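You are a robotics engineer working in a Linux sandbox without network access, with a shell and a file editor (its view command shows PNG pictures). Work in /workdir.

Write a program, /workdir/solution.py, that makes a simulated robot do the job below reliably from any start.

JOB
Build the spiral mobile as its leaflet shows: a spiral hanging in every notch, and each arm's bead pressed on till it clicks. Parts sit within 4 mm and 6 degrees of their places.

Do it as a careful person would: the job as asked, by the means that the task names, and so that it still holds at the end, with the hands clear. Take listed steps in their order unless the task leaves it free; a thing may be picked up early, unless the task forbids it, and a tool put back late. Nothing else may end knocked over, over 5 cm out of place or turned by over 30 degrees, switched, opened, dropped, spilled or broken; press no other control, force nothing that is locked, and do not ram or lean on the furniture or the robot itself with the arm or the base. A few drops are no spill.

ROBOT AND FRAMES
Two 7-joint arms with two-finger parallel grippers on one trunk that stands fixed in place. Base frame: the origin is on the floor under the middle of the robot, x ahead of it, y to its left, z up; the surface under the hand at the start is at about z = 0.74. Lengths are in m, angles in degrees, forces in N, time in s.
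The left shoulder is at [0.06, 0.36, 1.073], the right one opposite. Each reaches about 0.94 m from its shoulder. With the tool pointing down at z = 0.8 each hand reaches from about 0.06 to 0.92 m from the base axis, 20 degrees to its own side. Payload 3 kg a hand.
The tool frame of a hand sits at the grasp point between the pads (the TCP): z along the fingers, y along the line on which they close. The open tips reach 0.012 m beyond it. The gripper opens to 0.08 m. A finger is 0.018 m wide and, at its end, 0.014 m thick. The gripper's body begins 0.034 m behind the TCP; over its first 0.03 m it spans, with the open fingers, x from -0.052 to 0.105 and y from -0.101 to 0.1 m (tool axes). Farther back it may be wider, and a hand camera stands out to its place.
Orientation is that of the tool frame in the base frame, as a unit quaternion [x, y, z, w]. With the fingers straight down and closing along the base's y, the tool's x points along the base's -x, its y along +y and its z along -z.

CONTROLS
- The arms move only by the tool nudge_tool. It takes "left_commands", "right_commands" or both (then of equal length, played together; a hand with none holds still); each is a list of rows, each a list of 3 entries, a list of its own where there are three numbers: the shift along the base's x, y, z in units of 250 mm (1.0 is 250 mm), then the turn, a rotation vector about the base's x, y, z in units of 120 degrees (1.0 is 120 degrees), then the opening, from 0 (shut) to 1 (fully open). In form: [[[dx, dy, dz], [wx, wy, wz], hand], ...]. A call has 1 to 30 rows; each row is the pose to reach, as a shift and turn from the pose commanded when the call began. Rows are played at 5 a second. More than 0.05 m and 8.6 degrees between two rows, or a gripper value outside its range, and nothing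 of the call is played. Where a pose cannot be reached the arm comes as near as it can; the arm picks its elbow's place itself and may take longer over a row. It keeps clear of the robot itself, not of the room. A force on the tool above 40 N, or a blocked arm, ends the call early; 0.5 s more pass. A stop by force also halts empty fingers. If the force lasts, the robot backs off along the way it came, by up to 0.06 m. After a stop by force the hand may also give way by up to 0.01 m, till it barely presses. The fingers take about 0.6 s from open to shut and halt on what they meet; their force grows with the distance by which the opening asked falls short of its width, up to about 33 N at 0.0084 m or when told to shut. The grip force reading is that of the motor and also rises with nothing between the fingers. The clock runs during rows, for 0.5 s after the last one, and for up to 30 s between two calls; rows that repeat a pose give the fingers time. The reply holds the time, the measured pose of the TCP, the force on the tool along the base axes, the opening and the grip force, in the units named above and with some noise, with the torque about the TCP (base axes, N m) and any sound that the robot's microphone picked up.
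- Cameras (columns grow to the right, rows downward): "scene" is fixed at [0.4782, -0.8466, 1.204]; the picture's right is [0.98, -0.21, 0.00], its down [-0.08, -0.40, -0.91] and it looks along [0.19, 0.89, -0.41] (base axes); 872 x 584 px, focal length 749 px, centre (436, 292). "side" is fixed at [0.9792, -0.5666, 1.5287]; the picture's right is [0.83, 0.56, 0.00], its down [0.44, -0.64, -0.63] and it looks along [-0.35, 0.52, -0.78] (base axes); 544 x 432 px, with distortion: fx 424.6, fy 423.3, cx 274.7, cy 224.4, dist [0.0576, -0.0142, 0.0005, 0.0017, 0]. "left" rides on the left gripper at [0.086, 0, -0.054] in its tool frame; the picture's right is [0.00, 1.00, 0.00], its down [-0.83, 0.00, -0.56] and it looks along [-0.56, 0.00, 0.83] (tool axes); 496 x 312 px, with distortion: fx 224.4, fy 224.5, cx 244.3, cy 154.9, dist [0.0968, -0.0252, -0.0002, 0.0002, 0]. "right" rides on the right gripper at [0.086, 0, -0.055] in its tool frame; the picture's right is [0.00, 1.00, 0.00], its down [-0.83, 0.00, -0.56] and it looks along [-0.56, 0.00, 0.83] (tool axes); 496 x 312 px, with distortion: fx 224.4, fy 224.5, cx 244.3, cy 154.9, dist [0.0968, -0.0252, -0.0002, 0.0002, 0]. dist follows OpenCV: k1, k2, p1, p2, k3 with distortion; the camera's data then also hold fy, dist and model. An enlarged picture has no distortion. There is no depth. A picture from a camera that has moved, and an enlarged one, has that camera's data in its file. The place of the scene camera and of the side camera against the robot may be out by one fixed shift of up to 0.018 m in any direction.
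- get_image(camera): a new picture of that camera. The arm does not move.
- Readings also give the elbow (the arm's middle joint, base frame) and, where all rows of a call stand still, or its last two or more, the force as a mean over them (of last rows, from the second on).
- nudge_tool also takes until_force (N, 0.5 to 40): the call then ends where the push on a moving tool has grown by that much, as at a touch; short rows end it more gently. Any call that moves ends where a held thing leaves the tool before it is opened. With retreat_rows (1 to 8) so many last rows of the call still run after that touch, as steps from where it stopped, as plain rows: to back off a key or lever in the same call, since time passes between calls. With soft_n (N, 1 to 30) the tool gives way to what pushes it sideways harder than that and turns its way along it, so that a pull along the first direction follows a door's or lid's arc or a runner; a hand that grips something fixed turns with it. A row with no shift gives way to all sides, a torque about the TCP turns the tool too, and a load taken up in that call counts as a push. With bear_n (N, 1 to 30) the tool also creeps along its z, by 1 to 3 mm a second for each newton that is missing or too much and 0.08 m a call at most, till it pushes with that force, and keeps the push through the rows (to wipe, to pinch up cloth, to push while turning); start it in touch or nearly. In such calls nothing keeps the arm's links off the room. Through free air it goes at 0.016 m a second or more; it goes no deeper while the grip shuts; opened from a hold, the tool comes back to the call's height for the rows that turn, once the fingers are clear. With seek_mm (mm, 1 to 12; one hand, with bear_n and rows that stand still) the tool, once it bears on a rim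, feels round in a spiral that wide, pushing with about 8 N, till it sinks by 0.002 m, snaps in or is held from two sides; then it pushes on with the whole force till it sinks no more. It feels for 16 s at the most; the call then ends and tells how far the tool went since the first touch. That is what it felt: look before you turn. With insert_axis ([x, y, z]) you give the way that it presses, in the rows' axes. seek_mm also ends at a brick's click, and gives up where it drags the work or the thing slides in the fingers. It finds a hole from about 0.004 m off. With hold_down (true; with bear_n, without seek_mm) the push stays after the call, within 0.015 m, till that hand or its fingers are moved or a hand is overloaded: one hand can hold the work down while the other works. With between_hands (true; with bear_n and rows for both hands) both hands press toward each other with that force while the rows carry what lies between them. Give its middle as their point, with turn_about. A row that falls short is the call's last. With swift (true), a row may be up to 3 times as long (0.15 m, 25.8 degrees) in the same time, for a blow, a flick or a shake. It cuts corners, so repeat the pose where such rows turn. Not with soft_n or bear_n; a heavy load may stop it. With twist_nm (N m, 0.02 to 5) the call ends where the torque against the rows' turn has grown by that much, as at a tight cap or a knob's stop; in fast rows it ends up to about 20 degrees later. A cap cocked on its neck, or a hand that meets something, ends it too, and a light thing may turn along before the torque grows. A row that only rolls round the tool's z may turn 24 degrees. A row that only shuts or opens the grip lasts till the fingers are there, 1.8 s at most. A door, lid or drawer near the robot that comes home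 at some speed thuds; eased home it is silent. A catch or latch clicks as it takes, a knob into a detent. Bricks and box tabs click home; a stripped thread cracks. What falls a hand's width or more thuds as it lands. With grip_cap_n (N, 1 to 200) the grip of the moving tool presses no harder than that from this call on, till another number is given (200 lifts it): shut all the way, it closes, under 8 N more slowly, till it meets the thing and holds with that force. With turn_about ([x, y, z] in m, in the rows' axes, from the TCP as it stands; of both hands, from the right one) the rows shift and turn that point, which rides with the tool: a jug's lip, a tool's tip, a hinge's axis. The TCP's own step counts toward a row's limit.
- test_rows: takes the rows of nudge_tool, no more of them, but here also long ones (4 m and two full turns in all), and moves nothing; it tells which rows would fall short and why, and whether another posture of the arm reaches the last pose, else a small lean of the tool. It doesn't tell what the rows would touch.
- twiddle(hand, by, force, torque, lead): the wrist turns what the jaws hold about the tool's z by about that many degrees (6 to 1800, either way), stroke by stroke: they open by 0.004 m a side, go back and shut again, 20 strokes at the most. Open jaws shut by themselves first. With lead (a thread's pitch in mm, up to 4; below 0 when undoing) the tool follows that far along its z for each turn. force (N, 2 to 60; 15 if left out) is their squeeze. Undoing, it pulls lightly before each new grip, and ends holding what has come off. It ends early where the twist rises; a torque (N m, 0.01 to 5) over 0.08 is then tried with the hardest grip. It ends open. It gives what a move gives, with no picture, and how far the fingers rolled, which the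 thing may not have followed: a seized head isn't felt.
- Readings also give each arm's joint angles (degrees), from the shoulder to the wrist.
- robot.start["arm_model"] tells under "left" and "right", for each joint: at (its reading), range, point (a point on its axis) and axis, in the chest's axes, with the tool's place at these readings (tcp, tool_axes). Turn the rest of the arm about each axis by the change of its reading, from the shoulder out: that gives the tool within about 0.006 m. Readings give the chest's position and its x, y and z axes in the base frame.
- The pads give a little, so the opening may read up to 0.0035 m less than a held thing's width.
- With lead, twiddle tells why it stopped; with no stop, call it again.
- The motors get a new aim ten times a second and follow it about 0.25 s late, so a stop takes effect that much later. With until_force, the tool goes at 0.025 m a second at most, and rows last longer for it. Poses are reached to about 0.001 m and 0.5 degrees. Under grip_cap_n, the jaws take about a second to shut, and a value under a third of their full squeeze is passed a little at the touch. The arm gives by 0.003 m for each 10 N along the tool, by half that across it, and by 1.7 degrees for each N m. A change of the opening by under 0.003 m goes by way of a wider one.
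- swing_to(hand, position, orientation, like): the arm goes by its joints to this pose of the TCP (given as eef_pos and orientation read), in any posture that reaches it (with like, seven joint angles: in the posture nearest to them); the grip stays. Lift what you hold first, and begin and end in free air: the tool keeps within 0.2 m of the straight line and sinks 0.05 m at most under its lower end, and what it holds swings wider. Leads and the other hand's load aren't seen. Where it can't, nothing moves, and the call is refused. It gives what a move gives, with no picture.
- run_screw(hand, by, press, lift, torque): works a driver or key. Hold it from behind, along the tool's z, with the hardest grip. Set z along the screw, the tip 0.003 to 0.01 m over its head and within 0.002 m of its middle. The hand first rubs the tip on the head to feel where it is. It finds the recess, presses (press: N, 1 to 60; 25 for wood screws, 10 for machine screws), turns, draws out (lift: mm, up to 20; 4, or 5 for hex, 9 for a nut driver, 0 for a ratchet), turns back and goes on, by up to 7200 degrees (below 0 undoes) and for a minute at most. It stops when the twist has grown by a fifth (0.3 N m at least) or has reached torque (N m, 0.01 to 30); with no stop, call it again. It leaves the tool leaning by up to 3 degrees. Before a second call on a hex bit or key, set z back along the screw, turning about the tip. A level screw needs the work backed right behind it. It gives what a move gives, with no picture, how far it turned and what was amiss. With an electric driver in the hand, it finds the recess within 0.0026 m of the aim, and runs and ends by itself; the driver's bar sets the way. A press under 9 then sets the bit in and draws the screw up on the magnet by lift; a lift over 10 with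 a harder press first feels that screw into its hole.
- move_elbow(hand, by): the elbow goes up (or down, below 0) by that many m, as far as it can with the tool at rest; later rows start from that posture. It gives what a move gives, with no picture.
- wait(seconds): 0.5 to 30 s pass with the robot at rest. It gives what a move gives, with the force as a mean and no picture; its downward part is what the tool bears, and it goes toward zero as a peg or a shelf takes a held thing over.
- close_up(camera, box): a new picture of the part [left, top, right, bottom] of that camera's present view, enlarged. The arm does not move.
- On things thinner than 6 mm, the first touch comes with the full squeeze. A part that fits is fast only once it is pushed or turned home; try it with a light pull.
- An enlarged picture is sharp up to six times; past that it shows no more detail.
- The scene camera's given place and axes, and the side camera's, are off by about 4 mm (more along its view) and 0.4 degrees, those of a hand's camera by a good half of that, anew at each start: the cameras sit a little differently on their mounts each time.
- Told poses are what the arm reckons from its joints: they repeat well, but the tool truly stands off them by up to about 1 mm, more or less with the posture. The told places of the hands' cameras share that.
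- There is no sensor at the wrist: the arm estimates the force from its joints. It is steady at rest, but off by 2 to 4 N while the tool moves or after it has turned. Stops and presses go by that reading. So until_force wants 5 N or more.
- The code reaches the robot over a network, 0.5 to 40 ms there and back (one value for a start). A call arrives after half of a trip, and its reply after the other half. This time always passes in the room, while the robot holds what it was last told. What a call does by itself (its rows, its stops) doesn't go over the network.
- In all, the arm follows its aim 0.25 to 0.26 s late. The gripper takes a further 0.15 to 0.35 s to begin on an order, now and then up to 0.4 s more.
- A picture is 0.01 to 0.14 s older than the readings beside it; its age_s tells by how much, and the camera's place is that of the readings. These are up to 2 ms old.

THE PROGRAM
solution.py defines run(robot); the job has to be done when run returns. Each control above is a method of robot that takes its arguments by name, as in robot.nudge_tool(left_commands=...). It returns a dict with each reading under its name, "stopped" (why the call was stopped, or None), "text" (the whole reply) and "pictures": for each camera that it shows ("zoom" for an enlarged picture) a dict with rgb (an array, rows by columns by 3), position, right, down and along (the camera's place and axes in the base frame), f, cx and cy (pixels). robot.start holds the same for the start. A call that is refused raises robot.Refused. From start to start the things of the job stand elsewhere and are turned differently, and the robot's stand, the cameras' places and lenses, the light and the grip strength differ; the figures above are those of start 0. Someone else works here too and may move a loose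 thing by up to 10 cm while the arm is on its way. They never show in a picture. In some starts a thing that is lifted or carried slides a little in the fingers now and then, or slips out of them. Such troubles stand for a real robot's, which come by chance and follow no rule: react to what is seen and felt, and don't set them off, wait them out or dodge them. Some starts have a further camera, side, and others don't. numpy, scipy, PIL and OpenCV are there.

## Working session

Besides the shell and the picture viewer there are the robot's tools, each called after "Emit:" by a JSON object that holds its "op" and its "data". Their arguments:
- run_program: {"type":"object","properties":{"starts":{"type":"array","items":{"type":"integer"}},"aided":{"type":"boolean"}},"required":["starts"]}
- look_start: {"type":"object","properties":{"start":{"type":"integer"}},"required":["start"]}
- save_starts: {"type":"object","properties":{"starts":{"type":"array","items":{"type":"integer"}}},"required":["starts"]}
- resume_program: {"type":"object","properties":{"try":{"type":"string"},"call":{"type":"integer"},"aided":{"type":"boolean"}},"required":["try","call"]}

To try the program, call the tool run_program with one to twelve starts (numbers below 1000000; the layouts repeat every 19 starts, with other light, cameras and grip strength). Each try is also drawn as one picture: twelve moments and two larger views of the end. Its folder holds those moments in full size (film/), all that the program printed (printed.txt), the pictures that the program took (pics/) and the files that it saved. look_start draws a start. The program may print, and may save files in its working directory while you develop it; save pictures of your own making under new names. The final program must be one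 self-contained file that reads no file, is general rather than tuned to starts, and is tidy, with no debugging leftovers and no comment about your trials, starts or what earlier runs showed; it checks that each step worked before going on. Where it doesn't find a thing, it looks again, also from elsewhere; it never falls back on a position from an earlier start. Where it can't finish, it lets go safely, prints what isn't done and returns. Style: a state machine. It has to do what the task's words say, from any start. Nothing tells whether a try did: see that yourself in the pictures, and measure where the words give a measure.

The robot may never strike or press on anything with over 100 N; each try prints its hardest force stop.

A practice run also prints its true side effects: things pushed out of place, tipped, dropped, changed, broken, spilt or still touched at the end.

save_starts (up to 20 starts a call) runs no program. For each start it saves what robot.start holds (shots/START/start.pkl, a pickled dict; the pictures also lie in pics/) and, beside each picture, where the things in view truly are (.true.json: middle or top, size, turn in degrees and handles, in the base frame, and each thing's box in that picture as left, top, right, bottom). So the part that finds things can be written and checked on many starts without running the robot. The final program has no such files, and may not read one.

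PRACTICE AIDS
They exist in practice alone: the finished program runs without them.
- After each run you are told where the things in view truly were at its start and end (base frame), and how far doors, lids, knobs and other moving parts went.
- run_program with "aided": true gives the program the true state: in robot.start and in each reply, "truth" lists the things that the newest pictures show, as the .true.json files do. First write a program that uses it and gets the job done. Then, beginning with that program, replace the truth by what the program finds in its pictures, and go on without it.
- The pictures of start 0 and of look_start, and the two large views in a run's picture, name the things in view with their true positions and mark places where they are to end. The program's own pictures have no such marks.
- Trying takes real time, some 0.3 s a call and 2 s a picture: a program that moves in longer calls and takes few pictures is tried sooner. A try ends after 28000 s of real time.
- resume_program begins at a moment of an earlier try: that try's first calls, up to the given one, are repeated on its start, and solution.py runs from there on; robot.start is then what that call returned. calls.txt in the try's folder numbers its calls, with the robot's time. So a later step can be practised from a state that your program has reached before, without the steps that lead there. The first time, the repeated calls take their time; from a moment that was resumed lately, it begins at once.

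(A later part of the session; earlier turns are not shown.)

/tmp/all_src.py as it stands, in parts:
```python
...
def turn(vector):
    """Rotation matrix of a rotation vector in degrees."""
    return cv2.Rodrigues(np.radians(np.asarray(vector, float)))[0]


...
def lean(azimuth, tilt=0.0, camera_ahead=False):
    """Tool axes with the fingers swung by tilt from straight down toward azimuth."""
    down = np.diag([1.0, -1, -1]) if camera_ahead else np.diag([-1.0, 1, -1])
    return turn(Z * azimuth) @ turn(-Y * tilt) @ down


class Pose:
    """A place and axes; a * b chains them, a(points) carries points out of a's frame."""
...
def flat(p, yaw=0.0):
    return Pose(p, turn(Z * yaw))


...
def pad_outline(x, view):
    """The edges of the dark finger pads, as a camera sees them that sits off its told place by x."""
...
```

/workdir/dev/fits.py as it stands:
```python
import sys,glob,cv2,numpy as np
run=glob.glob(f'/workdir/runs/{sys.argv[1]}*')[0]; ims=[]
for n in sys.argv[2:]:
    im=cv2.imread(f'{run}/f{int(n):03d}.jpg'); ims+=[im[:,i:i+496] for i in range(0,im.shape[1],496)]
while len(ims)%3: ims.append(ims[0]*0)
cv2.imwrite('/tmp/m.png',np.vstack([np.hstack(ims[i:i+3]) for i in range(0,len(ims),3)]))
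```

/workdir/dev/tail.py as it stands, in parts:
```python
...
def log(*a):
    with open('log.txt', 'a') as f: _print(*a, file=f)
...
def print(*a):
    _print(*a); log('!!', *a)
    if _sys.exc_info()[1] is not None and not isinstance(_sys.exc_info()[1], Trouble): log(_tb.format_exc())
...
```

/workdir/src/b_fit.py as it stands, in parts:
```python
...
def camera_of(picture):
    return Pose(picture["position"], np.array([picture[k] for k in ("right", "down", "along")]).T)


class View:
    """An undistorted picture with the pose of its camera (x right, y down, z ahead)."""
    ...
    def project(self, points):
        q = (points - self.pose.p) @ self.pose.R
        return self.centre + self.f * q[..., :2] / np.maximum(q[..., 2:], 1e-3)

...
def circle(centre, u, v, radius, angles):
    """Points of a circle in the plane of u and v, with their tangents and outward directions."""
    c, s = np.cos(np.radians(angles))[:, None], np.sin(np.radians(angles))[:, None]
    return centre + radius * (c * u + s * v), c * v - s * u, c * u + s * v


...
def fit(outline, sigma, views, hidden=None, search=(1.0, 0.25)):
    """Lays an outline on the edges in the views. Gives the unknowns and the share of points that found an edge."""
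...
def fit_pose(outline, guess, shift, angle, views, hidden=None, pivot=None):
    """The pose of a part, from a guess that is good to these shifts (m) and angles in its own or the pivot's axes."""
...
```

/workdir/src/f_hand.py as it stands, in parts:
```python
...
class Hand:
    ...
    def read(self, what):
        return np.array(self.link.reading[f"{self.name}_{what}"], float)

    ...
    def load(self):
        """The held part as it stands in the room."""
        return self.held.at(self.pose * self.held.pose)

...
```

Emit:
{"op": "run_program", "data": {"starts": [69,70,71,72,73,74,75,77,80,83]}}

```text
start 69: the program ran to its end; ended at 1728 s after 1147 calls; force stops 0; side effects: none; picture: runs/042_start69/film.png
truly, at the start (base frame, m): mobile foot middle [0.631, 0.058, 0.755], turned 103.0 degrees; mobile post middle [0.685, -0.078, 0.749], turned -91.0 degrees; mobile hub middle [0.604, -0.187, 0.762], turned -71.0 degrees; mobile arm middle [0.778, -0.173, 0.76], turned -126.0 degrees; mobile spiral middle [0.583, 0.196, 0.754], turned -90.0 degrees; mobile spiral middle [0.758, 0.352, 0.754], turned -92.0 degrees; mobile arm middle [0.757, -0.202, 0.76], turned -126.0 degrees; mobile spiral middle [0.751, 0.284, 0.754], turned -92.0 degrees; mobile spiral middle [0.568, 0.283, 0.754], turned -79.0 degrees; mobile arm middle [0.736, -0.231, 0.76], turned -126.0 degrees; mobile spiral middle [0.567, 0.363, 0.754], turned -93.0 degrees; mobile spiral middle [0.757, 0.198, 0.754], turned -96.0 degrees; mobile arm middle [0.715, -0.26, 0.76], turned -126.0 degrees; mobile spiral middle [0.815, 0.422, 0.754], turned -84.0 degrees; mobile spiral middle [0.601, 0.462, 0.754], turned -95.0 degrees; end bead middle [0.518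, 0.083, 0.749], turned -107.0 degrees
truly, at the end (base frame, m): mobile foot middle [0.697, 0.005, 0.755], turned 89.0 degrees; mobile post middle [0.697, 0.005, 0.835], turned 179.0 degrees; mobile hub middle [0.697, 0.005, 0.926], turned -90.0 degrees; mobile arm middle [0.697, -0.064, 0.931], turned -1.0 degrees; mobile spiral middle [0.697, -0.053, 0.866], turned -1.0 degrees; mobile spiral middle [0.697, -0.094, 0.864], turned 0.0 degrees; mobile arm middle [0.628, 0.004, 0.931], turned -89.0 degrees; mobile spiral middle [0.64, 0.004, 0.866], turned -88.0 degrees; mobile spiral middle [0.795, 0.005, 0.864], turned 90.0 degrees; mobile arm middle [0.697, 0.073, 0.931], turned 179.0 degrees; mobile spiral middle [0.697, 0.062, 0.866], turned 180.0 degrees; mobile spiral middle [0.697, 0.103, 0.864], turned -180.0 degrees; mobile arm middle [0.765, 0.005, 0.931], turned 90.0 degrees; mobile spiral middle [0.755, 0.005, 0.866], turned 90.0 degrees; mobile spiral middle [0.599, 0.003, 0.864], turned -87.0 degrees; end bead middle [0.697, -0.124, 0.928], turned 1.0 degrees
Trouble with the outer spirals: the green spiral slipped out of the left hand.
Trouble with the beads: the purple bead slipped out of the left hand.
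The mobile is built.

start 70: the program ran to its end; ended at 252 s after 197 calls; force stops 0; side effects: none; picture: runs/042_start70/film.png
truly, at the start (base frame, m): mobile foot middle [0.795, 0.074, 0.755], turned -39.0 degrees; mobile post middle [0.8, -0.081, 0.749], turned -90.0 degrees; mobile hub middle [0.599, -0.248, 0.762], turned 71.0 degrees; mobile arm middle [0.755, -0.153, 0.76], turned -65.0 degrees; mobile spiral middle [0.597, 0.207, 0.754], turned -93.0 degrees; mobile spiral middle [0.903, 0.354, 0.754], turned -80.0 degrees; mobile arm middle [0.771, -0.185, 0.76], turned -65.0 degrees; mobile spiral middle [0.799, 0.286, 0.754], turned -90.0 degrees; mobile spiral middle [0.609, 0.295, 0.754], turned -87.0 degrees; mobile arm middle [0.786, -0.218, 0.76], turned -65.0 degrees; mobile spiral middle [0.6, 0.364, 0.754], turned -89.0 degrees; mobile spiral middle [0.791, 0.209, 0.754], turned -90.0 degrees; mobile arm middle [0.801, -0.25, 0.76], turned -65.0 degrees; mobile spiral middle [0.871, 0.448, 0.754], turned -91.0 degrees; mobile spiral middle [0.684, 0.465, 0.754], turned -75.0 degrees; end bead middle [0.568, -0.048, 0.749], turned -54.0 degrees
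truly, at the end (base frame, m): mobile foot middle [0.795, 0.074, 0.755], turned -39.0 degrees; mobile post middle [0.8, -0.081, 0.749], turned -90.0 degrees; mobile hub middle [0.599, -0.248, 0.762], turned 71.0 degrees; mobile arm middle [0.755, -0.153, 0.76], turned -65.0 degrees; mobile spiral middle [0.597, 0.207, 0.754], turned -93.0 degrees; mobile spiral middle [0.903, 0.354, 0.754], turned -80.0 degrees; mobile arm middle [0.771, -0.185, 0.76], turned -65.0 degrees; mobile spiral middle [0.799, 0.286, 0.754], turned -90.0 degrees; mobile spiral middle [0.609, 0.295, 0.754], turned -87.0 degrees; mobile arm middle [0.786, -0.218, 0.76], turned -65.0 degrees; mobile spiral middle [0.6, 0.364, 0.754], turned -89.0 degrees; mobile spiral middle [0.791, 0.209, 0.754], turned -90.0 degrees; mobile arm middle [0.801, -0.25, 0.76], turned -65.0 degrees; mobile spiral middle [0.871, 0.448, 0.754], turned -91.0 degrees; mobile spiral middle [0.684, 0.465, 0.754], turned -75.0 degrees; end bead middle [0.539, -0.081, 0.749], turned -56.0 degrees
Trouble with the post in the foot: the foot isn't where it was seen.
Trouble with the post in the foot: the foot isn't where it was seen.
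Trouble with the post in the foot: the foot isn't where it was seen.
Trouble with the post in the foot: the foot isn't where it was seen.
Trouble with the post in the foot: the foot isn't where it was seen.
Trouble with the post in the foot: the foot isn't where it was seen.
Trouble with the post in the foot: the foot isn't where it was seen.
Trouble with the post in the foot: the foot isn't where it was seen.
Trouble with the post in the foot: the foot isn't where it was seen.
Not done: the post in the foot; the hub on the post; the arms in the hub; the inner spirals; the outer spirals; the beads; standing the mobile upright.

start 71: the program ran to its end; ended at 1866 s after 1230 calls; force stops 0; side effects: none; picture: runs/042_start71/film.png
truly, at the start (base frame, m): mobile foot middle [0.583, 0.03, 0.755], turned -94.0 degrees; mobile post middle [0.702, -0.089, 0.749], turned -95.0 degrees; mobile hub middle [0.491, -0.112, 0.762], turned -141.0 degrees; mobile arm middle [0.681, -0.142, 0.76], turned -82.0 degrees; mobile spiral middle [0.517, 0.183, 0.754], turned -100.0 degrees; mobile spiral middle [0.714, 0.346, 0.754], turned -93.0 degrees; mobile arm middle [0.686, -0.178, 0.76], turned -82.0 degrees; mobile spiral middle [0.692, 0.285, 0.754], turned -85.0 degrees; mobile spiral middle [0.493, 0.29, 0.754], turned -96.0 degrees; mobile arm middle [0.691, -0.213, 0.76], turned -82.0 degrees; mobile spiral middle [0.499, 0.359, 0.754], turned -97.0 degrees; mobile spiral middle [0.688, 0.209, 0.754], turned -84.0 degrees; mobile arm middle [0.696, -0.249, 0.76], turned -82.0 degrees; mobile spiral middle [0.735, 0.457, 0.754], turned -114.0 degrees; mobile spiral middle [0.54, 0.469, 0.754], turned -94.0 degrees; end bead middle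 [0.455, 0.052, 0.749], turned -111.0 degrees
truly, at the end (base frame, m): mobile foot middle [0.617, 0.012, 0.755], turned -90.0 degrees; mobile post middle [0.617, 0.012, 0.835], turned -179.0 degrees; mobile hub middle [0.617, 0.013, 0.926], turned -179.0 degrees; mobile arm middle [0.619, -0.056, 0.931], turned 2.0 degrees; mobile spiral middle [0.616, 0.071, 0.866], turned -179.0 degrees; mobile spiral middle [0.621, -0.086, 0.864], turned 2.0 degrees; mobile arm middle [0.548, 0.01, 0.931], turned -88.0 degrees; mobile spiral middle [0.676, 0.014, 0.866], turned 92.0 degrees; mobile spiral middle [0.716, 0.015, 0.864], turned 91.0 degrees; mobile arm middle [0.616, 0.081, 0.931], turned 180.0 degrees; mobile spiral middle [0.619, -0.045, 0.866], turned 2.0 degrees; mobile spiral middle [0.616, 0.112, 0.864], turned 180.0 degrees; mobile arm middle [0.686, 0.014, 0.931], turned 91.0 degrees; mobile spiral middle [0.559, 0.011, 0.866], turned -88.0 degrees; mobile spiral middle [0.519, 0.009, 0.864], turned -88.0 degrees; end bead middle [0.622, -0.116, 0.928], turned -180.0 degrees
Trouble with the post in the foot: the fingers met something above the post.
Trouble with the post in the foot: the fingers met something above the post.
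Trouble with the post in the foot: the fingers met something above the post.
Trouble with the inner spirals: the fingers met something above the orange spiral.
The mobile is built.

start 72: the program ran to its end; ended at 1496 s after 1023 calls; force stops 0; side effects: none; picture: runs/042_start72/film.png
truly, at the start (base frame, m): mobile foot middle [0.692, 0.093, 0.755], turned -3.0 degrees; mobile post middle [0.669, -0.044, 0.749], turned -79.0 degrees; mobile hub middle [0.473, -0.182, 0.762], turned 10.0 degrees; mobile arm middle [0.732, -0.177, 0.76], turned -97.0 degrees; mobile spiral middle [0.515, 0.21, 0.754], turned -73.0 degrees; mobile spiral middle [0.732, 0.363, 0.754], turned -89.0 degrees; mobile arm middle [0.728, -0.213, 0.76], turned -97.0 degrees; mobile spiral middle [0.694, 0.307, 0.754], turned -88.0 degrees; mobile spiral middle [0.504, 0.297, 0.754], turned -89.0 degrees; mobile arm middle [0.723, -0.249, 0.76], turned -97.0 degrees; mobile spiral middle [0.519, 0.352, 0.754], turned -90.0 degrees; mobile spiral middle [0.696, 0.24, 0.754], turned -86.0 degrees; mobile arm middle [0.719, -0.285, 0.76], turned -97.0 degrees; mobile spiral middle [0.706, 0.426, 0.754], turned -87.0 degrees; mobile spiral middle [0.507, 0.437, 0.754], turned -82.0 degrees; end bead middle [0.576, 0.107, 0.749], turned -161.0 degrees
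truly, at the end (base frame, m): mobile foot middle [0.667, 0.035, 0.755], turned -2.0 degrees; mobile post middle [0.667, 0.035, 0.835], turned 180.0 degrees; mobile hub middle [0.667, 0.035, 0.926], turned 0.0 degrees; mobile arm middle [0.668, -0.034, 0.931], turned 1.0 degrees; mobile spiral middle [0.668, -0.023, 0.866], turned 1.0 degrees; mobile spiral middle [0.669, -0.064, 0.864], turned 1.0 degrees; mobile arm middle [0.599, 0.033, 0.931], turned -89.0 degrees; mobile spiral middle [0.667, 0.093, 0.866], turned 180.0 degrees; mobile spiral middle [0.766, 0.035, 0.864], turned 90.0 degrees; mobile arm middle [0.667, 0.103, 0.931], turned 179.0 degrees; mobile spiral middle [0.725, 0.035, 0.866], turned 91.0 degrees; mobile spiral middle [0.667, 0.134, 0.864], turned -180.0 degrees; mobile arm middle [0.736, 0.035, 0.931], turned 89.0 degrees; mobile spiral middle [0.609, 0.033, 0.866], turned -88.0 degrees; mobile spiral middle [0.569, 0.032, 0.864], turned -88.0 degrees; end bead middle [0.67, -0.094, 0.928], turned 4.0 degrees
The mobile is built.

start 73: the program ran to its end; ended at 1509 s after 1006 calls; force stops 0; side effects: none; picture: runs/042_start73/film.png
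truly, at the start (base frame, m): mobile foot middle [0.815, -0.007, 0.755], turned 162.0 degrees; mobile post middle [0.81, -0.147, 0.749], turned -81.0 degrees; mobile hub middle [0.65, -0.259, 0.762], turned -22.0 degrees; mobile arm middle [0.87, -0.222, 0.76], turned -106.0 degrees; mobile spiral middle [0.634, 0.047, 0.754], turned -87.0 degrees; mobile spiral middle [0.817, 0.299, 0.754], turned -81.0 degrees; mobile arm middle [0.86, -0.256, 0.76], turned -106.0 degrees; mobile spiral middle [0.793, 0.234, 0.754], turned -89.0 degrees; mobile spiral middle [0.62, 0.195, 0.754], turned -86.0 degrees; mobile arm middle [0.85, -0.291, 0.76], turned -106.0 degrees; mobile spiral middle [0.613, 0.296, 0.754], turned -95.0 degrees; mobile spiral middle [0.831, 0.171, 0.754], turned -92.0 degrees; mobile arm middle [0.84, -0.325, 0.76], turned -106.0 degrees; mobile spiral middle [0.825, 0.405, 0.754], turned -100.0 degrees; mobile spiral middle [0.643, 0.391, 0.754], turned -61.0 degrees; end bead middle [0.661, -0.127, 0.749], turned -110.0 degrees
truly, at the end (base frame, m): mobile foot middle [0.718, -0.038, 0.755], turned 179.0 degrees; mobile post middle [0.718, -0.037, 0.835], turned 179.0 degrees; mobile hub middle [0.718, -0.038, 0.926], turned 0.0 degrees; mobile arm middle [0.719, -0.106, 0.931], turned 1.0 degrees; mobile spiral middle [0.719, -0.095, 0.866], turned 1.0 degrees; mobile spiral middle [0.72, -0.137, 0.864], turned 2.0 degrees; mobile arm middle [0.649, -0.037, 0.931], turned -91.0 degrees; mobile spiral middle [0.66, -0.037, 0.866], turned -90.0 degrees; mobile spiral middle [0.817, -0.038, 0.864], turned 89.0 degrees; mobile arm middle [0.717, 0.031, 0.931], turned -180.0 degrees; mobile spiral middle [0.717, 0.02, 0.866], turned -178.0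 degrees; mobile spiral middle [0.716, 0.061, 0.864], turned -179.0 degrees; mobile arm middle [0.786, -0.038, 0.931], turned 89.0 degrees; mobile spiral middle [0.775, -0.038, 0.866], turned 90.0 degrees; mobile spiral middle [0.619, -0.037, 0.864], turned -91.0 degrees; end bead middle [0.721, -0.166, 0.928], turned -2.0 degrees
The mobile is built.

start 74: the program ran to its end; ended at 1816 s after 1189 calls; force stops 0; side effects: none; picture: runs/042_start74/film.png
truly, at the start (base frame, m): mobile foot middle [0.615, -0.041, 0.755], turned -50.0 degrees; mobile post middle [0.653, -0.166, 0.749], turned -90.0 degrees; mobile hub middle [0.504, -0.333, 0.762], turned 20.0 degrees; mobile arm middle [0.648, -0.218, 0.76], turned -80.0 degrees; mobile spiral middle [0.508, 0.122, 0.754], turned -86.0 degrees; mobile spiral middle [0.705, 0.252, 0.754], turned -97.0 degrees; mobile arm middle [0.654, -0.253, 0.76], turned -80.0 degrees; mobile spiral middle [0.716, 0.173, 0.754], turned -91.0 degrees; mobile spiral middle [0.502, 0.189, 0.754], turned -91.0 degrees; mobile arm middle [0.66, -0.289, 0.76], turned -80.0 degrees; mobile spiral middle [0.523, 0.255, 0.754], turned -89.0 degrees; mobile spiral middle [0.675, 0.106, 0.754], turned -83.0 degrees; mobile arm middle [0.666, -0.324, 0.76], turned -80.0 degrees; mobile spiral middle [0.75, 0.334, 0.754], turned -97.0 degrees; mobile spiral middle [0.573, 0.373, 0.754], turned -72.0 degrees; end bead middle [0.773, -0.392, 0.749], turned -85.0 degrees
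truly, at the end (base frame, m): mobile foot middle [0.606, -0.061, 0.755], turned -92.0 degrees; mobile post middle [0.606, -0.061, 0.835], turned 179.0 degrees; mobile hub middle [0.606, -0.061, 0.926], turned 0.0 degrees; mobile arm middle [0.608, -0.13, 0.931], turned 1.0 degrees; mobile spiral middle [0.608, -0.119, 0.866], turned 1.0 degrees; mobile spiral middle [0.609, -0.16, 0.864], turned 1.0 degrees; mobile arm middle [0.538, -0.059, 0.931], turned -93.0 degrees; mobile spiral middle [0.665, -0.06, 0.866], turned 91.0 degrees; mobile spiral middle [0.706, -0.06, 0.864], turned 91.0 degrees; mobile arm middle [0.606, 0.008, 0.931], turned -180.0 degrees; mobile spiral middle [0.548, -0.06, 0.866], turned -92.0 degrees; mobile spiral middle [0.605, 0.037, 0.864], turned -180.0 degrees; mobile arm middle [0.675, -0.06, 0.931], turned 90.0 degrees; mobile spiral middle [0.606, -0.003, 0.866], turned -179.0 degrees; mobile spiral middle [0.508, -0.058, 0.864], turned -92.0 degrees; end bead middle [0.61, -0.19, 0.928], turned 178.0 degrees
Trouble with the hub on the post: the hub slipped out of the right hand.
Trouble with the outer spirals: the blue spiral didn't sit right in the fingers.
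Trouble with the beads: the blue bead slipped out of the left hand.
The mobile is built.

start 75: the program ran to its end; ended at 2163 s after 1424 calls; force stops 0; side effects: none; picture: runs/042_start75/film.png
truly, at the start (base frame, m): mobile foot middle [0.773, 0.098, 0.755], turned 170.0 degrees; mobile post middle [0.703, -0.079, 0.749], turned -95.0 degrees; mobile hub middle [0.749, -0.335, 0.762], turned 41.0 degrees; mobile arm middle [0.706, -0.134, 0.76], turned -90.0 degrees; mobile spiral middle [0.582, 0.229, 0.754], turned -86.0 degrees; mobile spiral middle [0.778, 0.35, 0.754], turned -84.0 degrees; mobile arm middle [0.706, -0.17, 0.76], turned -90.0 degrees; mobile spiral middle [0.74, 0.286, 0.754], turned -91.0 degrees; mobile spiral middle [0.567, 0.296, 0.754], turned -90.0 degrees; mobile arm middle [0.706, -0.206, 0.76], turned -90.0 degrees; mobile spiral middle [0.582, 0.366, 0.754], turned -91.0 degrees; mobile spiral middle [0.76, 0.218, 0.754], turned -89.0 degrees; mobile arm middle [0.707, -0.242, 0.76], turned -90.0 degrees; mobile spiral middle [0.814, 0.434, 0.754], turned -95.0 degrees; mobile spiral middle [0.624, 0.465, 0.754], turned -79.0 degrees; end bead middle [0.662, -0.029, 0.749], turned -42.0 degrees
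truly, at the end (base frame, m): mobile foot middle [0.678, 0.033, 0.755], turned 179.0 degrees; mobile post middle [0.678, 0.033, 0.835], turned -180.0 degrees; mobile hub middle [0.678, 0.033, 0.926], turned 0.0 degrees; mobile arm middle [0.68, -0.035, 0.931], turned 2.0 degrees; mobile spiral middle [0.677, 0.092, 0.866], turned -179.0 degrees; mobile spiral middle [0.682, -0.065, 0.864], turned 3.0 degrees; mobile arm middle [0.609, 0.031, 0.931], turned -88.0 degrees; mobile spiral middle [0.68, -0.025, 0.866], turned 3.0 degrees; mobile spiral middle [0.778, 0.037, 0.864], turned 92.0 degrees; mobile arm middle [0.677, 0.102, 0.931], turned -180.0 degrees; mobile spiral middle [0.62, 0.032, 0.866], turned -88.0 degrees; mobile spiral middle [0.676, 0.133, 0.864], turned -178.0 degrees; mobile arm middle [0.747, 0.036, 0.931], turned 92.0 degrees; mobile spiral middle [0.736, 0.035, 0.866], turned 93.0 degrees; mobile spiral middle [0.579, 0.03, 0.864], turned -87.0 degrees; end bead middle [0.683, -0.095, 0.928], turned -5.0 degrees
Trouble with making room for the mobile: the fingers missed the yellow bead.
Trouble with the outer spirals: the purple spiral didn't sit right in the fingers.
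Trouble with the outer spirals: the yellow spiral slipped out of the left hand.
Trouble with the beads: the blue bead slipped out of the left hand.
Trouble with the beads: the purple bead slipped out of the left hand.
The mobile is built.

start 77: the program ran to its end; ended at 1443 s after 969 calls; force stops 0; side effects: none; picture: runs/042_start77/film.png
truly, at the start (base frame, m): mobile foot middle [0.754, -0.063, 0.755], turned -123.0 degrees; mobile post middle [0.593, -0.217, 0.749], turned -73.0 degrees; mobile hub middle [0.618, -0.353, 0.762], turned 89.0 degrees; mobile arm middle [0.765, -0.306, 0.76], turned -104.0 degrees; mobile spiral middle [0.553, 0.069, 0.754], turned -95.0 degrees; mobile spiral middle [0.833, 0.197, 0.754], turned -91.0 degrees; mobile arm middle [0.756, -0.341, 0.76], turned -104.0 degrees; mobile spiral middle [0.784, 0.129, 0.754], turned -90.0 degrees; mobile spiral middle [0.545, 0.143, 0.754], turned -89.0 degrees; mobile arm middle [0.747, -0.376, 0.76], turned -104.0 degrees; mobile spiral middle [0.592, 0.197, 0.754], turned -92.0 degrees; mobile spiral middle [0.749, 0.07, 0.754], turned -90.0 degrees; mobile arm middle [0.738, -0.411, 0.76], turned -104.0 degrees; mobile spiral middle [0.788, 0.282, 0.754], turned -113.0 degrees; mobile spiral middle [0.609, 0.285, 0.754], turned -113.0 degrees; end bead middle [0.568, -0.012, 0.749], turned 23.0 degrees
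truly, at the end (base frame, m): mobile foot middle [0.691, -0.128, 0.755], turned -91.0 degrees; mobile post middle [0.691, -0.128, 0.835], turned 0.0 degrees; mobile hub middle [0.69, -0.128, 0.926], turned -179.0 degrees; mobile arm middle [0.693, -0.197, 0.931], turned 1.0 degrees; mobile spiral middle [0.692, -0.187, 0.866], turned 2.0 degrees; mobile spiral middle [0.694, -0.226, 0.864], turned 0.0 degrees; mobile arm middle [0.622, -0.129, 0.931], turned -90.0 degrees; mobile spiral middle [0.634, -0.129, 0.866], turned -90.0 degrees; mobile spiral middle [0.79, -0.127, 0.864], turned 91.0 degrees; mobile arm middle [0.689, -0.059, 0.931], turned -180.0 degrees; mobile spiral middle [0.748, -0.127, 0.866], turned 91.0 degrees; mobile spiral middle [0.689, -0.03, 0.864], turned -178.0 degrees; mobile arm middle [0.759, -0.127, 0.931], turned 90.0 degrees; mobile spiral middle [0.69, -0.071, 0.866], turned -179.0 degrees; mobile spiral middle [0.593, -0.13, 0.864], turned -89.0 degrees; end bead middle [0.695, -0.257, 0.928], turned 4.0 degrees
The mobile is built.

start 80: the program ran to its end; ended at 1626 s after 1070 calls; force stops 0; side effects: none; picture: runs/042_start80/film.png
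truly, at the start (base frame, m): mobile foot middle [0.695, 0.061, 0.755], turned 68.0 degrees; mobile post middle [0.69, -0.093, 0.749], turned -95.0 degrees; mobile hub middle [0.615, -0.16, 0.762], turned 73.0 degrees; mobile arm middle [0.744, -0.179, 0.76], turned -98.0 degrees; mobile spiral middle [0.562, 0.222, 0.754], turned -90.0 degrees; mobile spiral middle [0.772, 0.353, 0.754], turned -91.0 degrees; mobile arm middle [0.739, -0.215, 0.76], turned -98.0 degrees; mobile spiral middle [0.745, 0.278, 0.754], turned -89.0 degrees; mobile spiral middle [0.569, 0.284, 0.754], turned -84.0 degrees; mobile arm middle [0.734, -0.25, 0.76], turned -98.0 degrees; mobile spiral middle [0.58, 0.348, 0.754], turned -92.0 degrees; mobile spiral middle [0.739, 0.217, 0.754], turned -91.0 degrees; mobile arm middle [0.728, -0.286, 0.76], turned -98.0 degrees; mobile spiral middle [0.791, 0.428, 0.754], turned -86.0 degrees; mobile spiral middle [0.568, 0.443, 0.754], turned -113.0 degrees; end bead middle [0.543, 0.108, 0.749], turned -26.0 degrees
truly, at the end (base frame, m): mobile foot middle [0.674, 0.012, 0.755], turned 89.0 degrees; mobile post middle [0.674, 0.012, 0.835], turned 0.0 degrees; mobile hub middle [0.674, 0.012, 0.926], turned -180.0 degrees; mobile arm middle [0.675, -0.057, 0.931], turned 0.0 degrees; mobile spiral middle [0.675, -0.046, 0.866], turned 1.0 degrees; mobile spiral middle [0.676, -0.087, 0.864], turned 2.0 degrees; mobile arm middle [0.605, 0.01, 0.931], turned -90.0 degrees; mobile spiral middle [0.616, 0.011, 0.866], turned -88.0 degrees; mobile spiral middle [0.774, 0.013, 0.864], turned 90.0 degrees; mobile arm middle [0.673, 0.08, 0.931], turned 180.0 degrees; mobile spiral middle [0.673, 0.069, 0.866], turned -179.0 degrees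; mobile spiral middle [0.673, 0.11, 0.864], turned -179.0 degrees; mobile arm middle [0.743, 0.012, 0.931], turned 90.0 degrees; mobile spiral middle [0.732, 0.012, 0.866], turned 91.0 degrees; mobile spiral middle [0.576, 0.01, 0.864], turned -89.0 degrees; end bead middle [0.676, -0.117, 0.928], turned -151.0 degrees
The mobile is built.

start 83: the program ran to its end; ended at 1629 s after 1092 calls; force stops 0; side effects: none; picture: runs/042_start83/film.png
truly, at the start (base frame, m): mobile foot middle [0.728, 0.04, 0.755], turned 90.0 degrees; mobile post middle [0.668, -0.059, 0.749], turned -92.0 degrees; mobile hub middle [0.459, -0.192, 0.762], turned 30.0 degrees; mobile arm middle [0.77, -0.126, 0.76], turned -65.0 degrees; mobile spiral middle [0.497, 0.159, 0.754], turned -92.0 degrees; mobile spiral middle [0.707, 0.353, 0.754], turned -93.0 degrees; mobile arm middle [0.785, -0.158, 0.76], turned -65.0 degrees; mobile spiral middle [0.724, 0.29, 0.754], turned -92.0 degrees; mobile spiral middle [0.503, 0.263, 0.754], turned -112.0 degrees; mobile arm middle [0.8, -0.191, 0.76], turned -65.0 degrees; mobile spiral middle [0.511, 0.352, 0.754], turned -96.0 degrees; mobile spiral middle [0.697, 0.167, 0.754], turned -98.0 degrees; mobile arm middle [0.816, -0.224, 0.76], turned -65.0 degrees; mobile spiral middle [0.709, 0.461, 0.754], turned -83.0 degrees; mobile spiral middle [0.525, 0.455, 0.754], turned -80.0 degrees; end bead middle [0.513, 0.005, 0.749], turned -144.0 degrees
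truly, at the end (base frame, m): mobile foot middle [0.612, -0.009, 0.755], turned 89.0 degrees; mobile post middle [0.612, -0.009, 0.835], turned 91.0 degrees; mobile hub middle [0.612, -0.009, 0.926], turned 1.0 degrees; mobile arm middle [0.613, -0.078, 0.931], turned 1.0 degrees; mobile spiral middle [0.613, -0.067, 0.866], turned 2.0 degrees; mobile spiral middle [0.614, -0.108, 0.864], turned 2.0 degrees; mobile arm middle [0.543, -0.011, 0.931], turned -89.0 degrees; mobile spiral middle [0.554, -0.011, 0.866], turned -89.0 degrees; mobile spiral middle [0.711, -0.007, 0.864], turned 91.0 degrees; mobile arm middle [0.612, 0.06, 0.931], turned 178.0 degrees; mobile spiral middle [0.612, 0.049, 0.866], turned 179.0 degrees; mobile spiral middle [0.612, 0.089, 0.864], turned -180.0 degrees; mobile arm middle [0.68, -0.008, 0.931], turned 90.0 degrees; mobile spiral middle [0.669, -0.008, 0.866], turned 92.0 degrees; mobile spiral middle [0.513, -0.012, 0.864], turned -89.0 degrees; end bead middle [0.614, -0.138, 0.928], turned -177.0 degrees
The mobile is built.
```

```bash
cd /workdir; grep "fit \|place\|mount" runs/042_start70/log.txt | cut -c1-170 | head -12; python3 dev/fits.py 042_start70 2 3 4 5 6 7
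```

```text
   place [0.7  0.   0.77] foot [0.7947 0.0741 0.77  ] 49.097836631574346 leaflet [0.9264 0.0577 0.74  ]
   mount [ 1.1423 -0.7444 -3.6545] [-0.0343  0.0132 -0.0568] [1.4323 1.3509 1.187 ]
   mount [ 0.9646 -0.067   0.4262] [-0.0521  0.0456  0.0082] [1.1965 1.1932 1.1037]
   fit 1 close_in<take<relay<free sup=1.00 p=[ 0.5693 -0.0456  0.747 ] yaw=0.0 d=[0.5 0.2 0. ] r=[0. 0. 0.] 
   fit 2 close_in<take<relay<free sup=0.92 p=[0.6107 0.0387 0.747 ] yaw=0.0 d=[-0.1 -0.4  0. ] r=[0. 0. 0.] 
   fit 3 close_in<take<relay<free sup=1.00 p=[0.5469 0.0597 0.747 ] yaw=0.0 d=[ 0.1 -0.3  0. ] r=[0. 0. 0.] 
   fit 4 close_in<take<relay<free sup=1.00 p=[ 0.6125 -0.0746  0.747 ] yaw=0.0 d=[0.6 0.1 0. ] r=[0. 0. 0.] 
   fit 5 view_socket<set_post sup=0.50 p=[0.7943 0.0771 0.77  ] yaw=51.5 d=[2.1 2.2 0. ] r=[0.  0.  2.4] 
   fit 6 view_socket<set_post sup=0.50 p=[0.7942 0.0773 0.77  ] yaw=51.5 d=[-0.4  0.   0. ] r=[0.  0.  2.2] 
   fit 7 view_socket<set_post sup=0.50 p=[0.7942 0.0773 0.77  ] yaw=51.5 d=[-0.5  0.   0. ] r=[0. 0. 2.] 
   fit 8 view_socket<set_post sup=0.50 p=[0.7942 0.0773 0.77  ] yaw=51.5 d=[-0.5 -0.   0. ] r=[0.  0.  1.7] 
   fit 9 view_socket<set_post sup=0.50 p=[0.7942 0.0774 0.77  ] yaw=51.5 d=[-0.4 -0.   0. ] r=[0.  0.  1.8] 
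```

View /tmp/m.png

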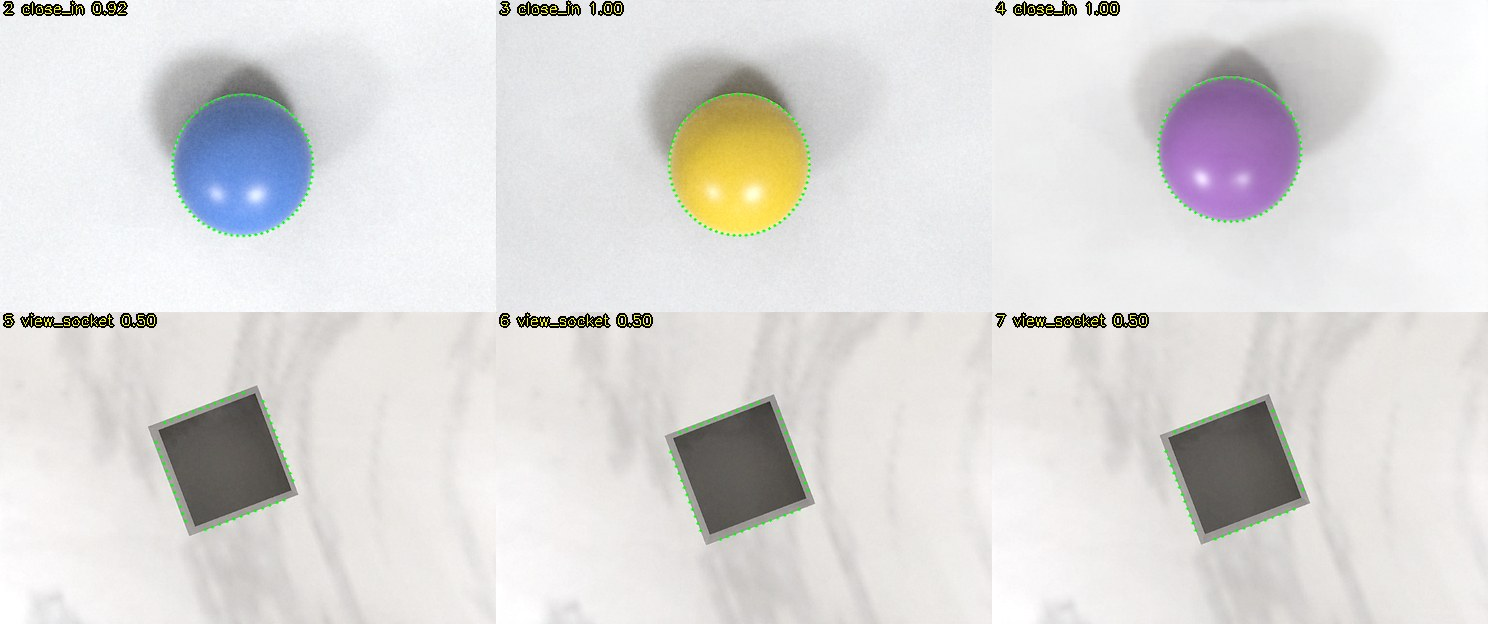

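```bash
cd /workdir && cat > dev/tsocket.py <<'EOF'
import sys,glob,re,json,os; exec(open('/workdir/dev/lib.py').read())
def dataset(pattern, hand=1, runs=('03[7-9]','04[2-9]','05?')):
    for L in sorted(sum([glob.glob(f'/workdir/runs/{r}_*/log.txt') for r in runs],[])):
        lines=open(L).read().split('\n'); d=os.path.dirname(L)
        mounts=[[float(x) for x in re.findall(r'-?\d+\.\d*',l)] for l in lines if l.startswith('   mount')]
        zs=sorted(glob.glob(d+'/pics/*_zoom.json'),key=lambda f:int(os.path.basename(f).split('_')[0]))
        if len(mounts)<2: continue
        m=mounts[hand]; mount=Pose(np.array(m[:3])/1000,turn(m[3:6])); white=np.array(m[6:9])
        calls=[c for c in open(d+'/calls.txt') if re.match(r'\s*\d',c)]
        for i,l in enumerate(lines):
            g=re.match(r'   fit (\d+) '+pattern+r'\S* sup=(\S+) p=\[(.*?)\] yaw=(\S+)',l)
            if not g or not lines[i-1].startswith('['): continue
            n=int(re.match(r'\[(\d+)\]',lines[i-1]).group(1))
            k=sum('close_up' in c for c in calls[:n+1])
            if len(zs)<k: continue
            f=zs[k-1]; j=json.load(open(f)); j['rgb']=cv2.imread(f[:-4]+'png')[...,::-1].astype('f4')
            yield d[14:]+':'+g.group(1),View(j,camera_of(j)*mount,white),flat(np.array(g.group(3).split(),float),float(g.group(4))),float(g.group(2)),m
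            break
if __name__=='__main__':
    for name,v,pose,sup,m in dataset('view_socket'):
        q,s=fit_pose(socket_outline,pose,(.002,.002,.003),(0,0,6),[v])
        print(name,sup,'free z: %.2f'%s,np.round((q.p-pose.p)*1000,1),'mount z',m[2],'f',round(v.f), 'h',round(v.pose.p[2]-.77,3))
EOF
python3 dev/tsocket.py
```

```text
037_start57:2 0.96 free z: 0.96 [-0.7  0.1 -0. ] mount z -0.7757 f 1184 h 0.191
037_start58:1 1.0 free z: 1.00 [ 0.4 -0.5 -0.1] mount z -2.2413 f 1182 h 0.192
037_start59:3 1.0 free z: 1.00 [-0.  -0.6 -0.3] mount z 0.3217 f 1184 h 0.19
037_start61:2 1.0 free z: 1.00 [-0.1  0.8  0.3] mount z 3.9411 f 1185 h 0.187
038_start65:5 1.0 free z: 1.00 [ 0.8 -0.1  0.3] mount z -0.8203 f 1179 h 0.191
038_start67:3 1.0 free z: 1.00 [-0.3  0.1 -0.7] mount z -1.9927 f 1184 h 0.192
038_start76:2 1.0 free z: 1.00 [ 0.5 -0.3  0.8] mount z 4.2552 f 1181 h 0.185
038_start78:3 1.0 free z: 1.00 [ 0.7 -0.1  0.5] mount z 0.1297 f 1182 h 0.19
039_start60:3 1.0 free z: 1.00 [0.5 0.4 1.2] mount z -4.1227 f 1182 h 0.194
039_start62:4 1.0 free z: 1.00 [ 0.7 -0.5  0.1] mount z 2.6526 f 1184 h 0.188
039_start63:2 1.0 free z: 1.00 [ 0.5  0.5 -0. ] mount z -1.7563 f 1187 h 0.193
039_start64:2 1.0 free z: 1.00 [0.9 0.6 0.5] mount z 7.0794 f 1181 h 0.183
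039_start66:3 1.0 free z: 1.00 [-0.5 -0.4  0.1] mount z 1.3189 f 1181 h 0.188
039_start68:3 1.0 free z: 1.00 [ 0.4 -0.  -0.3] mount z 3.8871 f 1184 h 0.186
042_start69:1 1.0 free z: 1.00 [0.5 0.2 0.2] mount z 0.037 f 1178 h 0.189
042_start70:5 0.5 free z: 1.00 [ 0.9 -0.1  3.3] mount z 0.4262 f 1178 h 0.189
042_start71:2 1.0 free z: 1.00 [ 0.1  0.5 -0.3] mount z 0.8966 f 1187 h 0.19
042_start72:2 1.0 free z: 1.00 [-0.3  1.1  0.7] mount z -4.3781 f 1185 h 0.195
042_start73:3 1.0 free z: 1.00 [0.4 0.5 0.2] mount z 2.5779 f 1181 h 0.187
042_start74:1 1.0 free z: 1.00 [-0.1 -0.   0.4] mount z -2.9564 f 1184 h 0.193
042_start75:8 0.9 free z: 0.90 [ 0.2 -0.8 -0.3] mount z 1.1555 f 1184 h 0.189
042_start77:1 1.0 free z: 1.00 [ 0.4 -0.1  0.4] mount z -0.972 f 1181 h 0.191
042_start80:2 1.0 free z: 1.00 [0.2 0.4 0.5] mount z -1.8388 f 1184 h 0.193
042_start83:2 1.0 free z: 1.00 [ 0.6 -0.6  0.7] mount z 1.3336 f 1182 h 0.189
```

```bash
cd /workdir && grep -H "view_socket" runs/*_start13/log.txt runs/*_start32/log.txt 2>/dev/null | grep " fit " | cut -c1-150 | head -5; cat > /tmp/t2.py <<'EOF'
import sys,glob,json,os; exec(open('/workdir/dev/lib.py').read())
d='/workdir/runs/042_start70'
zs=sorted(glob.glob(d+'/pics/*_zoom.json'),key=lambda f:int(os.path.basename(f).split('_')[0]))
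for f in zs[:14]:
    j=json.load(open(f)); print(os.path.basename(f),round(j['f']),np.round(j['position'],3))
EOF
python3 /tmp/t2.py; head -30 runs/042_start70/calls.txt | tr '\n' ';'; grep -v "^\[" runs/042_start70/log.txt | head -8 | cut -c1-200; grep "^\[" runs/042_start70/log.txt | head -14 | cut -c1-130
```

```text
runs/031_start13/log.txt:   fit 5 view_socket<set_post sup=1.00 p=[0.7955 0.0735 0.77  ] yaw=51.1 d=[ 1.1 -0.6  0. ] r=[0.  0.  2.7] | true foot err=[
002_zoom.json 233 [0.426 0.329 1.169]
004_zoom.json 233 [ 0.425 -0.331  1.169]
006_zoom.json 716 [0.426 0.329 1.169]
007_zoom.json 716 [0.426 0.329 1.169]
008_zoom.json 233 [0.426 0.329 1.169]
011_zoom.json 233 [0.6   0.299 1.122]
013_zoom.json 233 [0.574 0.038 1.125]
016_zoom.json 233 [0.425 0.04  1.158]
020_zoom.json 719 [ 0.425 -0.33   1.169]
021_zoom.json 720 [ 0.425 -0.33   1.169]
022_zoom.json 233 [ 0.425 -0.33   1.169]
024_zoom.json 233 [ 0.6   -0.301  1.123]
027_zoom.json 233 [ 0.575 -0.041  1.125]
029_zoom.json 233 [ 0.425 -0.042  1.159]
1 1.6 s swing_to;2 1.6 s close_up;3 3.1 s swing_to;4 3.1 s close_up;5 4.4 s swing_to;6 4.4 s close_up;7 4.4 s close_up;8 4.6 s close_up;9 7.6 s swing_to;10 7.6 s close_up;11 9.8 s swing_to;12 9.8 s close_up;13 13.0 s swing_to;14 13.0 s close_up;15 16.6 s swing_to;16 18.6 s swing_to;17 18.6 s close_up;18 18.7 s close_up;19 18.8 s close_up;20 21.4 s swing_to;21 21.5 s close_up;22 24.5 s swing_to;23 24.5 s close_up;24 27.2 s swing_to;25 27.3 s close_up;26 31.0 s swing_to;27 33.3 s swing_to;28 33.4 s close_up;29 35.1 s swing_to;30 37.4 s swing_to;== survey [None] real=1
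   place [0.7  0.   0.77] foot [0.7947 0.0741 0.77  ] 49.097836631574346 leaflet [0.9264 0.0577 0.74  ]
      orange spiral [0.7982 0.2879 0.754 ] -1 0.9
      yellow spiral [0.7905 0.2101 0.754 ] -1 0.92
      orange spiral [0.5967 0.2078 0.754 ] -3 0.74
      orange spiral [0.5997 0.3651 0.754 ] 1 0.82
      orange spiral [0.8698 0.4504 0.754 ] -1 0.72
      green spiral [0.9019 0.3563 0.754 ] 9 0.59
[1] t=2 swing l swing_to<swing<cross_to<travel p=[0.5001, 0.33, 1.1002] F=[-0.7, 0.1, -0.2] o=0.0799 q=[4, -14, -1, 127, 1, 76, 4]
[3] t=3 swing r swing_to<swing<cross_to<travel p=[0.4998, -0.3304, 1.1001] F=[1.7, -0.7, 1.4] o=0.0799 q=[4, -14, 0, 128, 1, 76, 3
[5] t=4 swing r swing_to<swing<cross_to<travel p=[0.4593, -0.4705, 1.1005] F=[1.3, 0.6, 0.7] o=0.0799 q=[-14, -19, 0, 132, -2, 76,
[9] t=8 swing l swing_to<swing<cross_to<travel p=[0.6801, 0.3, 1.0607] F=[-2.9, 1.2, 0.5] o=0.0799 q=[5, 16, 0, 97, 0, 72, 5]  
[11] t=10 swing l swing_to<swing<cross_to<travel p=[0.6597, 0.0392, 1.0707] F=[-1.4, 0.7, 0.2] o=0.0799 q=[28, 24, 0, 86, 0, 71, 2
[13] t=13 swing l swing_to<swing<cross_to<travel p=[0.4999, 0.0402, 1.0896] F=[-1.9, -0.6, 1.7] o=0.0799 q=[30, 3, 4, 110, 6, 75, 
[15] t=17 swing l swing_to<swing<cross_to<travel p=[0.4606, 0.4691, 1.0996] F=[-1.6, 1.2, 0.4] o=0.0799 q=[-13, -18, -1, 132, -3, 
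[16] t=19 swing r swing_to<swing<cross_to<travel p=[0.4998, -0.33, 1.1003] F=[0.6, 0.3, 0.9] o=0.0799 q=[3, -14, 1, 128, 1, 76, 3]
[20] t=21 swing r swing_to<swing<cross_to<travel p=[0.6801, -0.3004, 1.0602] F=[-0.1, 0.6, -0.1] o=0.0799 q=[4, 16, 2, 97, 0, 72, 
[22] t=24 swing r swing_to<swing<cross_to<travel p=[0.6604, -0.0407, 1.0698] F=[0.6, -0.2, 0.4] o=0.0799 q=[27, 24, 1, 86, 0, 70, 
[24] t=27 swing r swing_to<swing<cross_to<travel p=[0.5005, -0.0405, 1.0899] F=[0.8, 0.6, 0.7] o=0.0799 q=[30, 3, 4, 110, 6, 75, 3
[26] t=31 swing r swing_to<swing<cross_to<travel p=[0.4601, -0.4694, 1.0998] F=[0.8, 0.9, 1.2] o=0.0799 q=[-14, -18, 0, 132, -3, 7
[27] t=33 swing l swing_to<swing<cross_to<travel p=[0.48, 0.2006, 1.0406] F=[0.5, -1.4, 0.6] o=0.0799 q=[13, -1, 4, 121, 7, 83, 15
[29] t=35 swing l swing_to<swing<cross_to<travel p=[0.6233, 0.2016, 1.0531] F=[-3.1, 0.3, 1.7] o=0.0799 q=[11, 19, 3, 94, 4, 86, 1
```

```bash
cd /workdir && cat > /tmp/t2.py <<'EOF'
import sys,glob,json,os,re; exec(open('/workdir/dev/lib.py').read())
ims=[]
for d,names in (('/workdir/runs/042_start70',('020','021')),):
    lines=open(d+'/log.txt').read().split('\n')
    mounts=[[float(x) for x in re.findall(r'-?\d+\.\d*',l)] for l in lines if l.startswith('   mount')]
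    j0=json.load(open(glob.glob(d+'/pics/000_right.json')[0])) if glob.glob(d+'/pics/000_right.json') else None
    views=[]
    for n in names:
        j=json.load(open(f'{d}/pics/{n}_zoom.json')); j['rgb']=cv2.imread(f'{d}/pics/{n}_zoom.png')[...,::-1].astype('f4')
        cam=camera_of(j); R=lean(0,-10); tool=Pose([0.4998,-0.33,1.1003],R)
        Rc=np.array([[0,1,0],[-0.83,0,-0.56],[-0.56,0,0.83]]).T
        views.append(View(j,cam,np.array(mounts[1][6:9]),tool))
    x,s=fit(pad_outline,[0.0025]*3+[0.2]*3,views); print(np.round(x[:3]*1000,2),x[3:],s)
    for v in views:
        im=cv2.resize((np.clip(v.rgb/np.percentile(v.rgb,99),0,1)**.6*255).astype('u1')[...,::-1].copy(),None,fx=1.5,fy=1.5)
        for u in v.project(pad_outline(x,v)[:,:3]): cv2.circle(im,tuple(int(a) for a in np.clip(u*1.5+.25,-99,2000)*16),13,(0,255,0),-1,cv2.LINE_AA,4)
        ims.append(im)
cv2.imwrite('/tmp/m.png',np.hstack(ims))
EOF
python3 /tmp/t2.py
```

```text
[ 0.68 -0.01  0.69] [-0.0406 -0.0681 -0.2154] 0.9714285714285714
```

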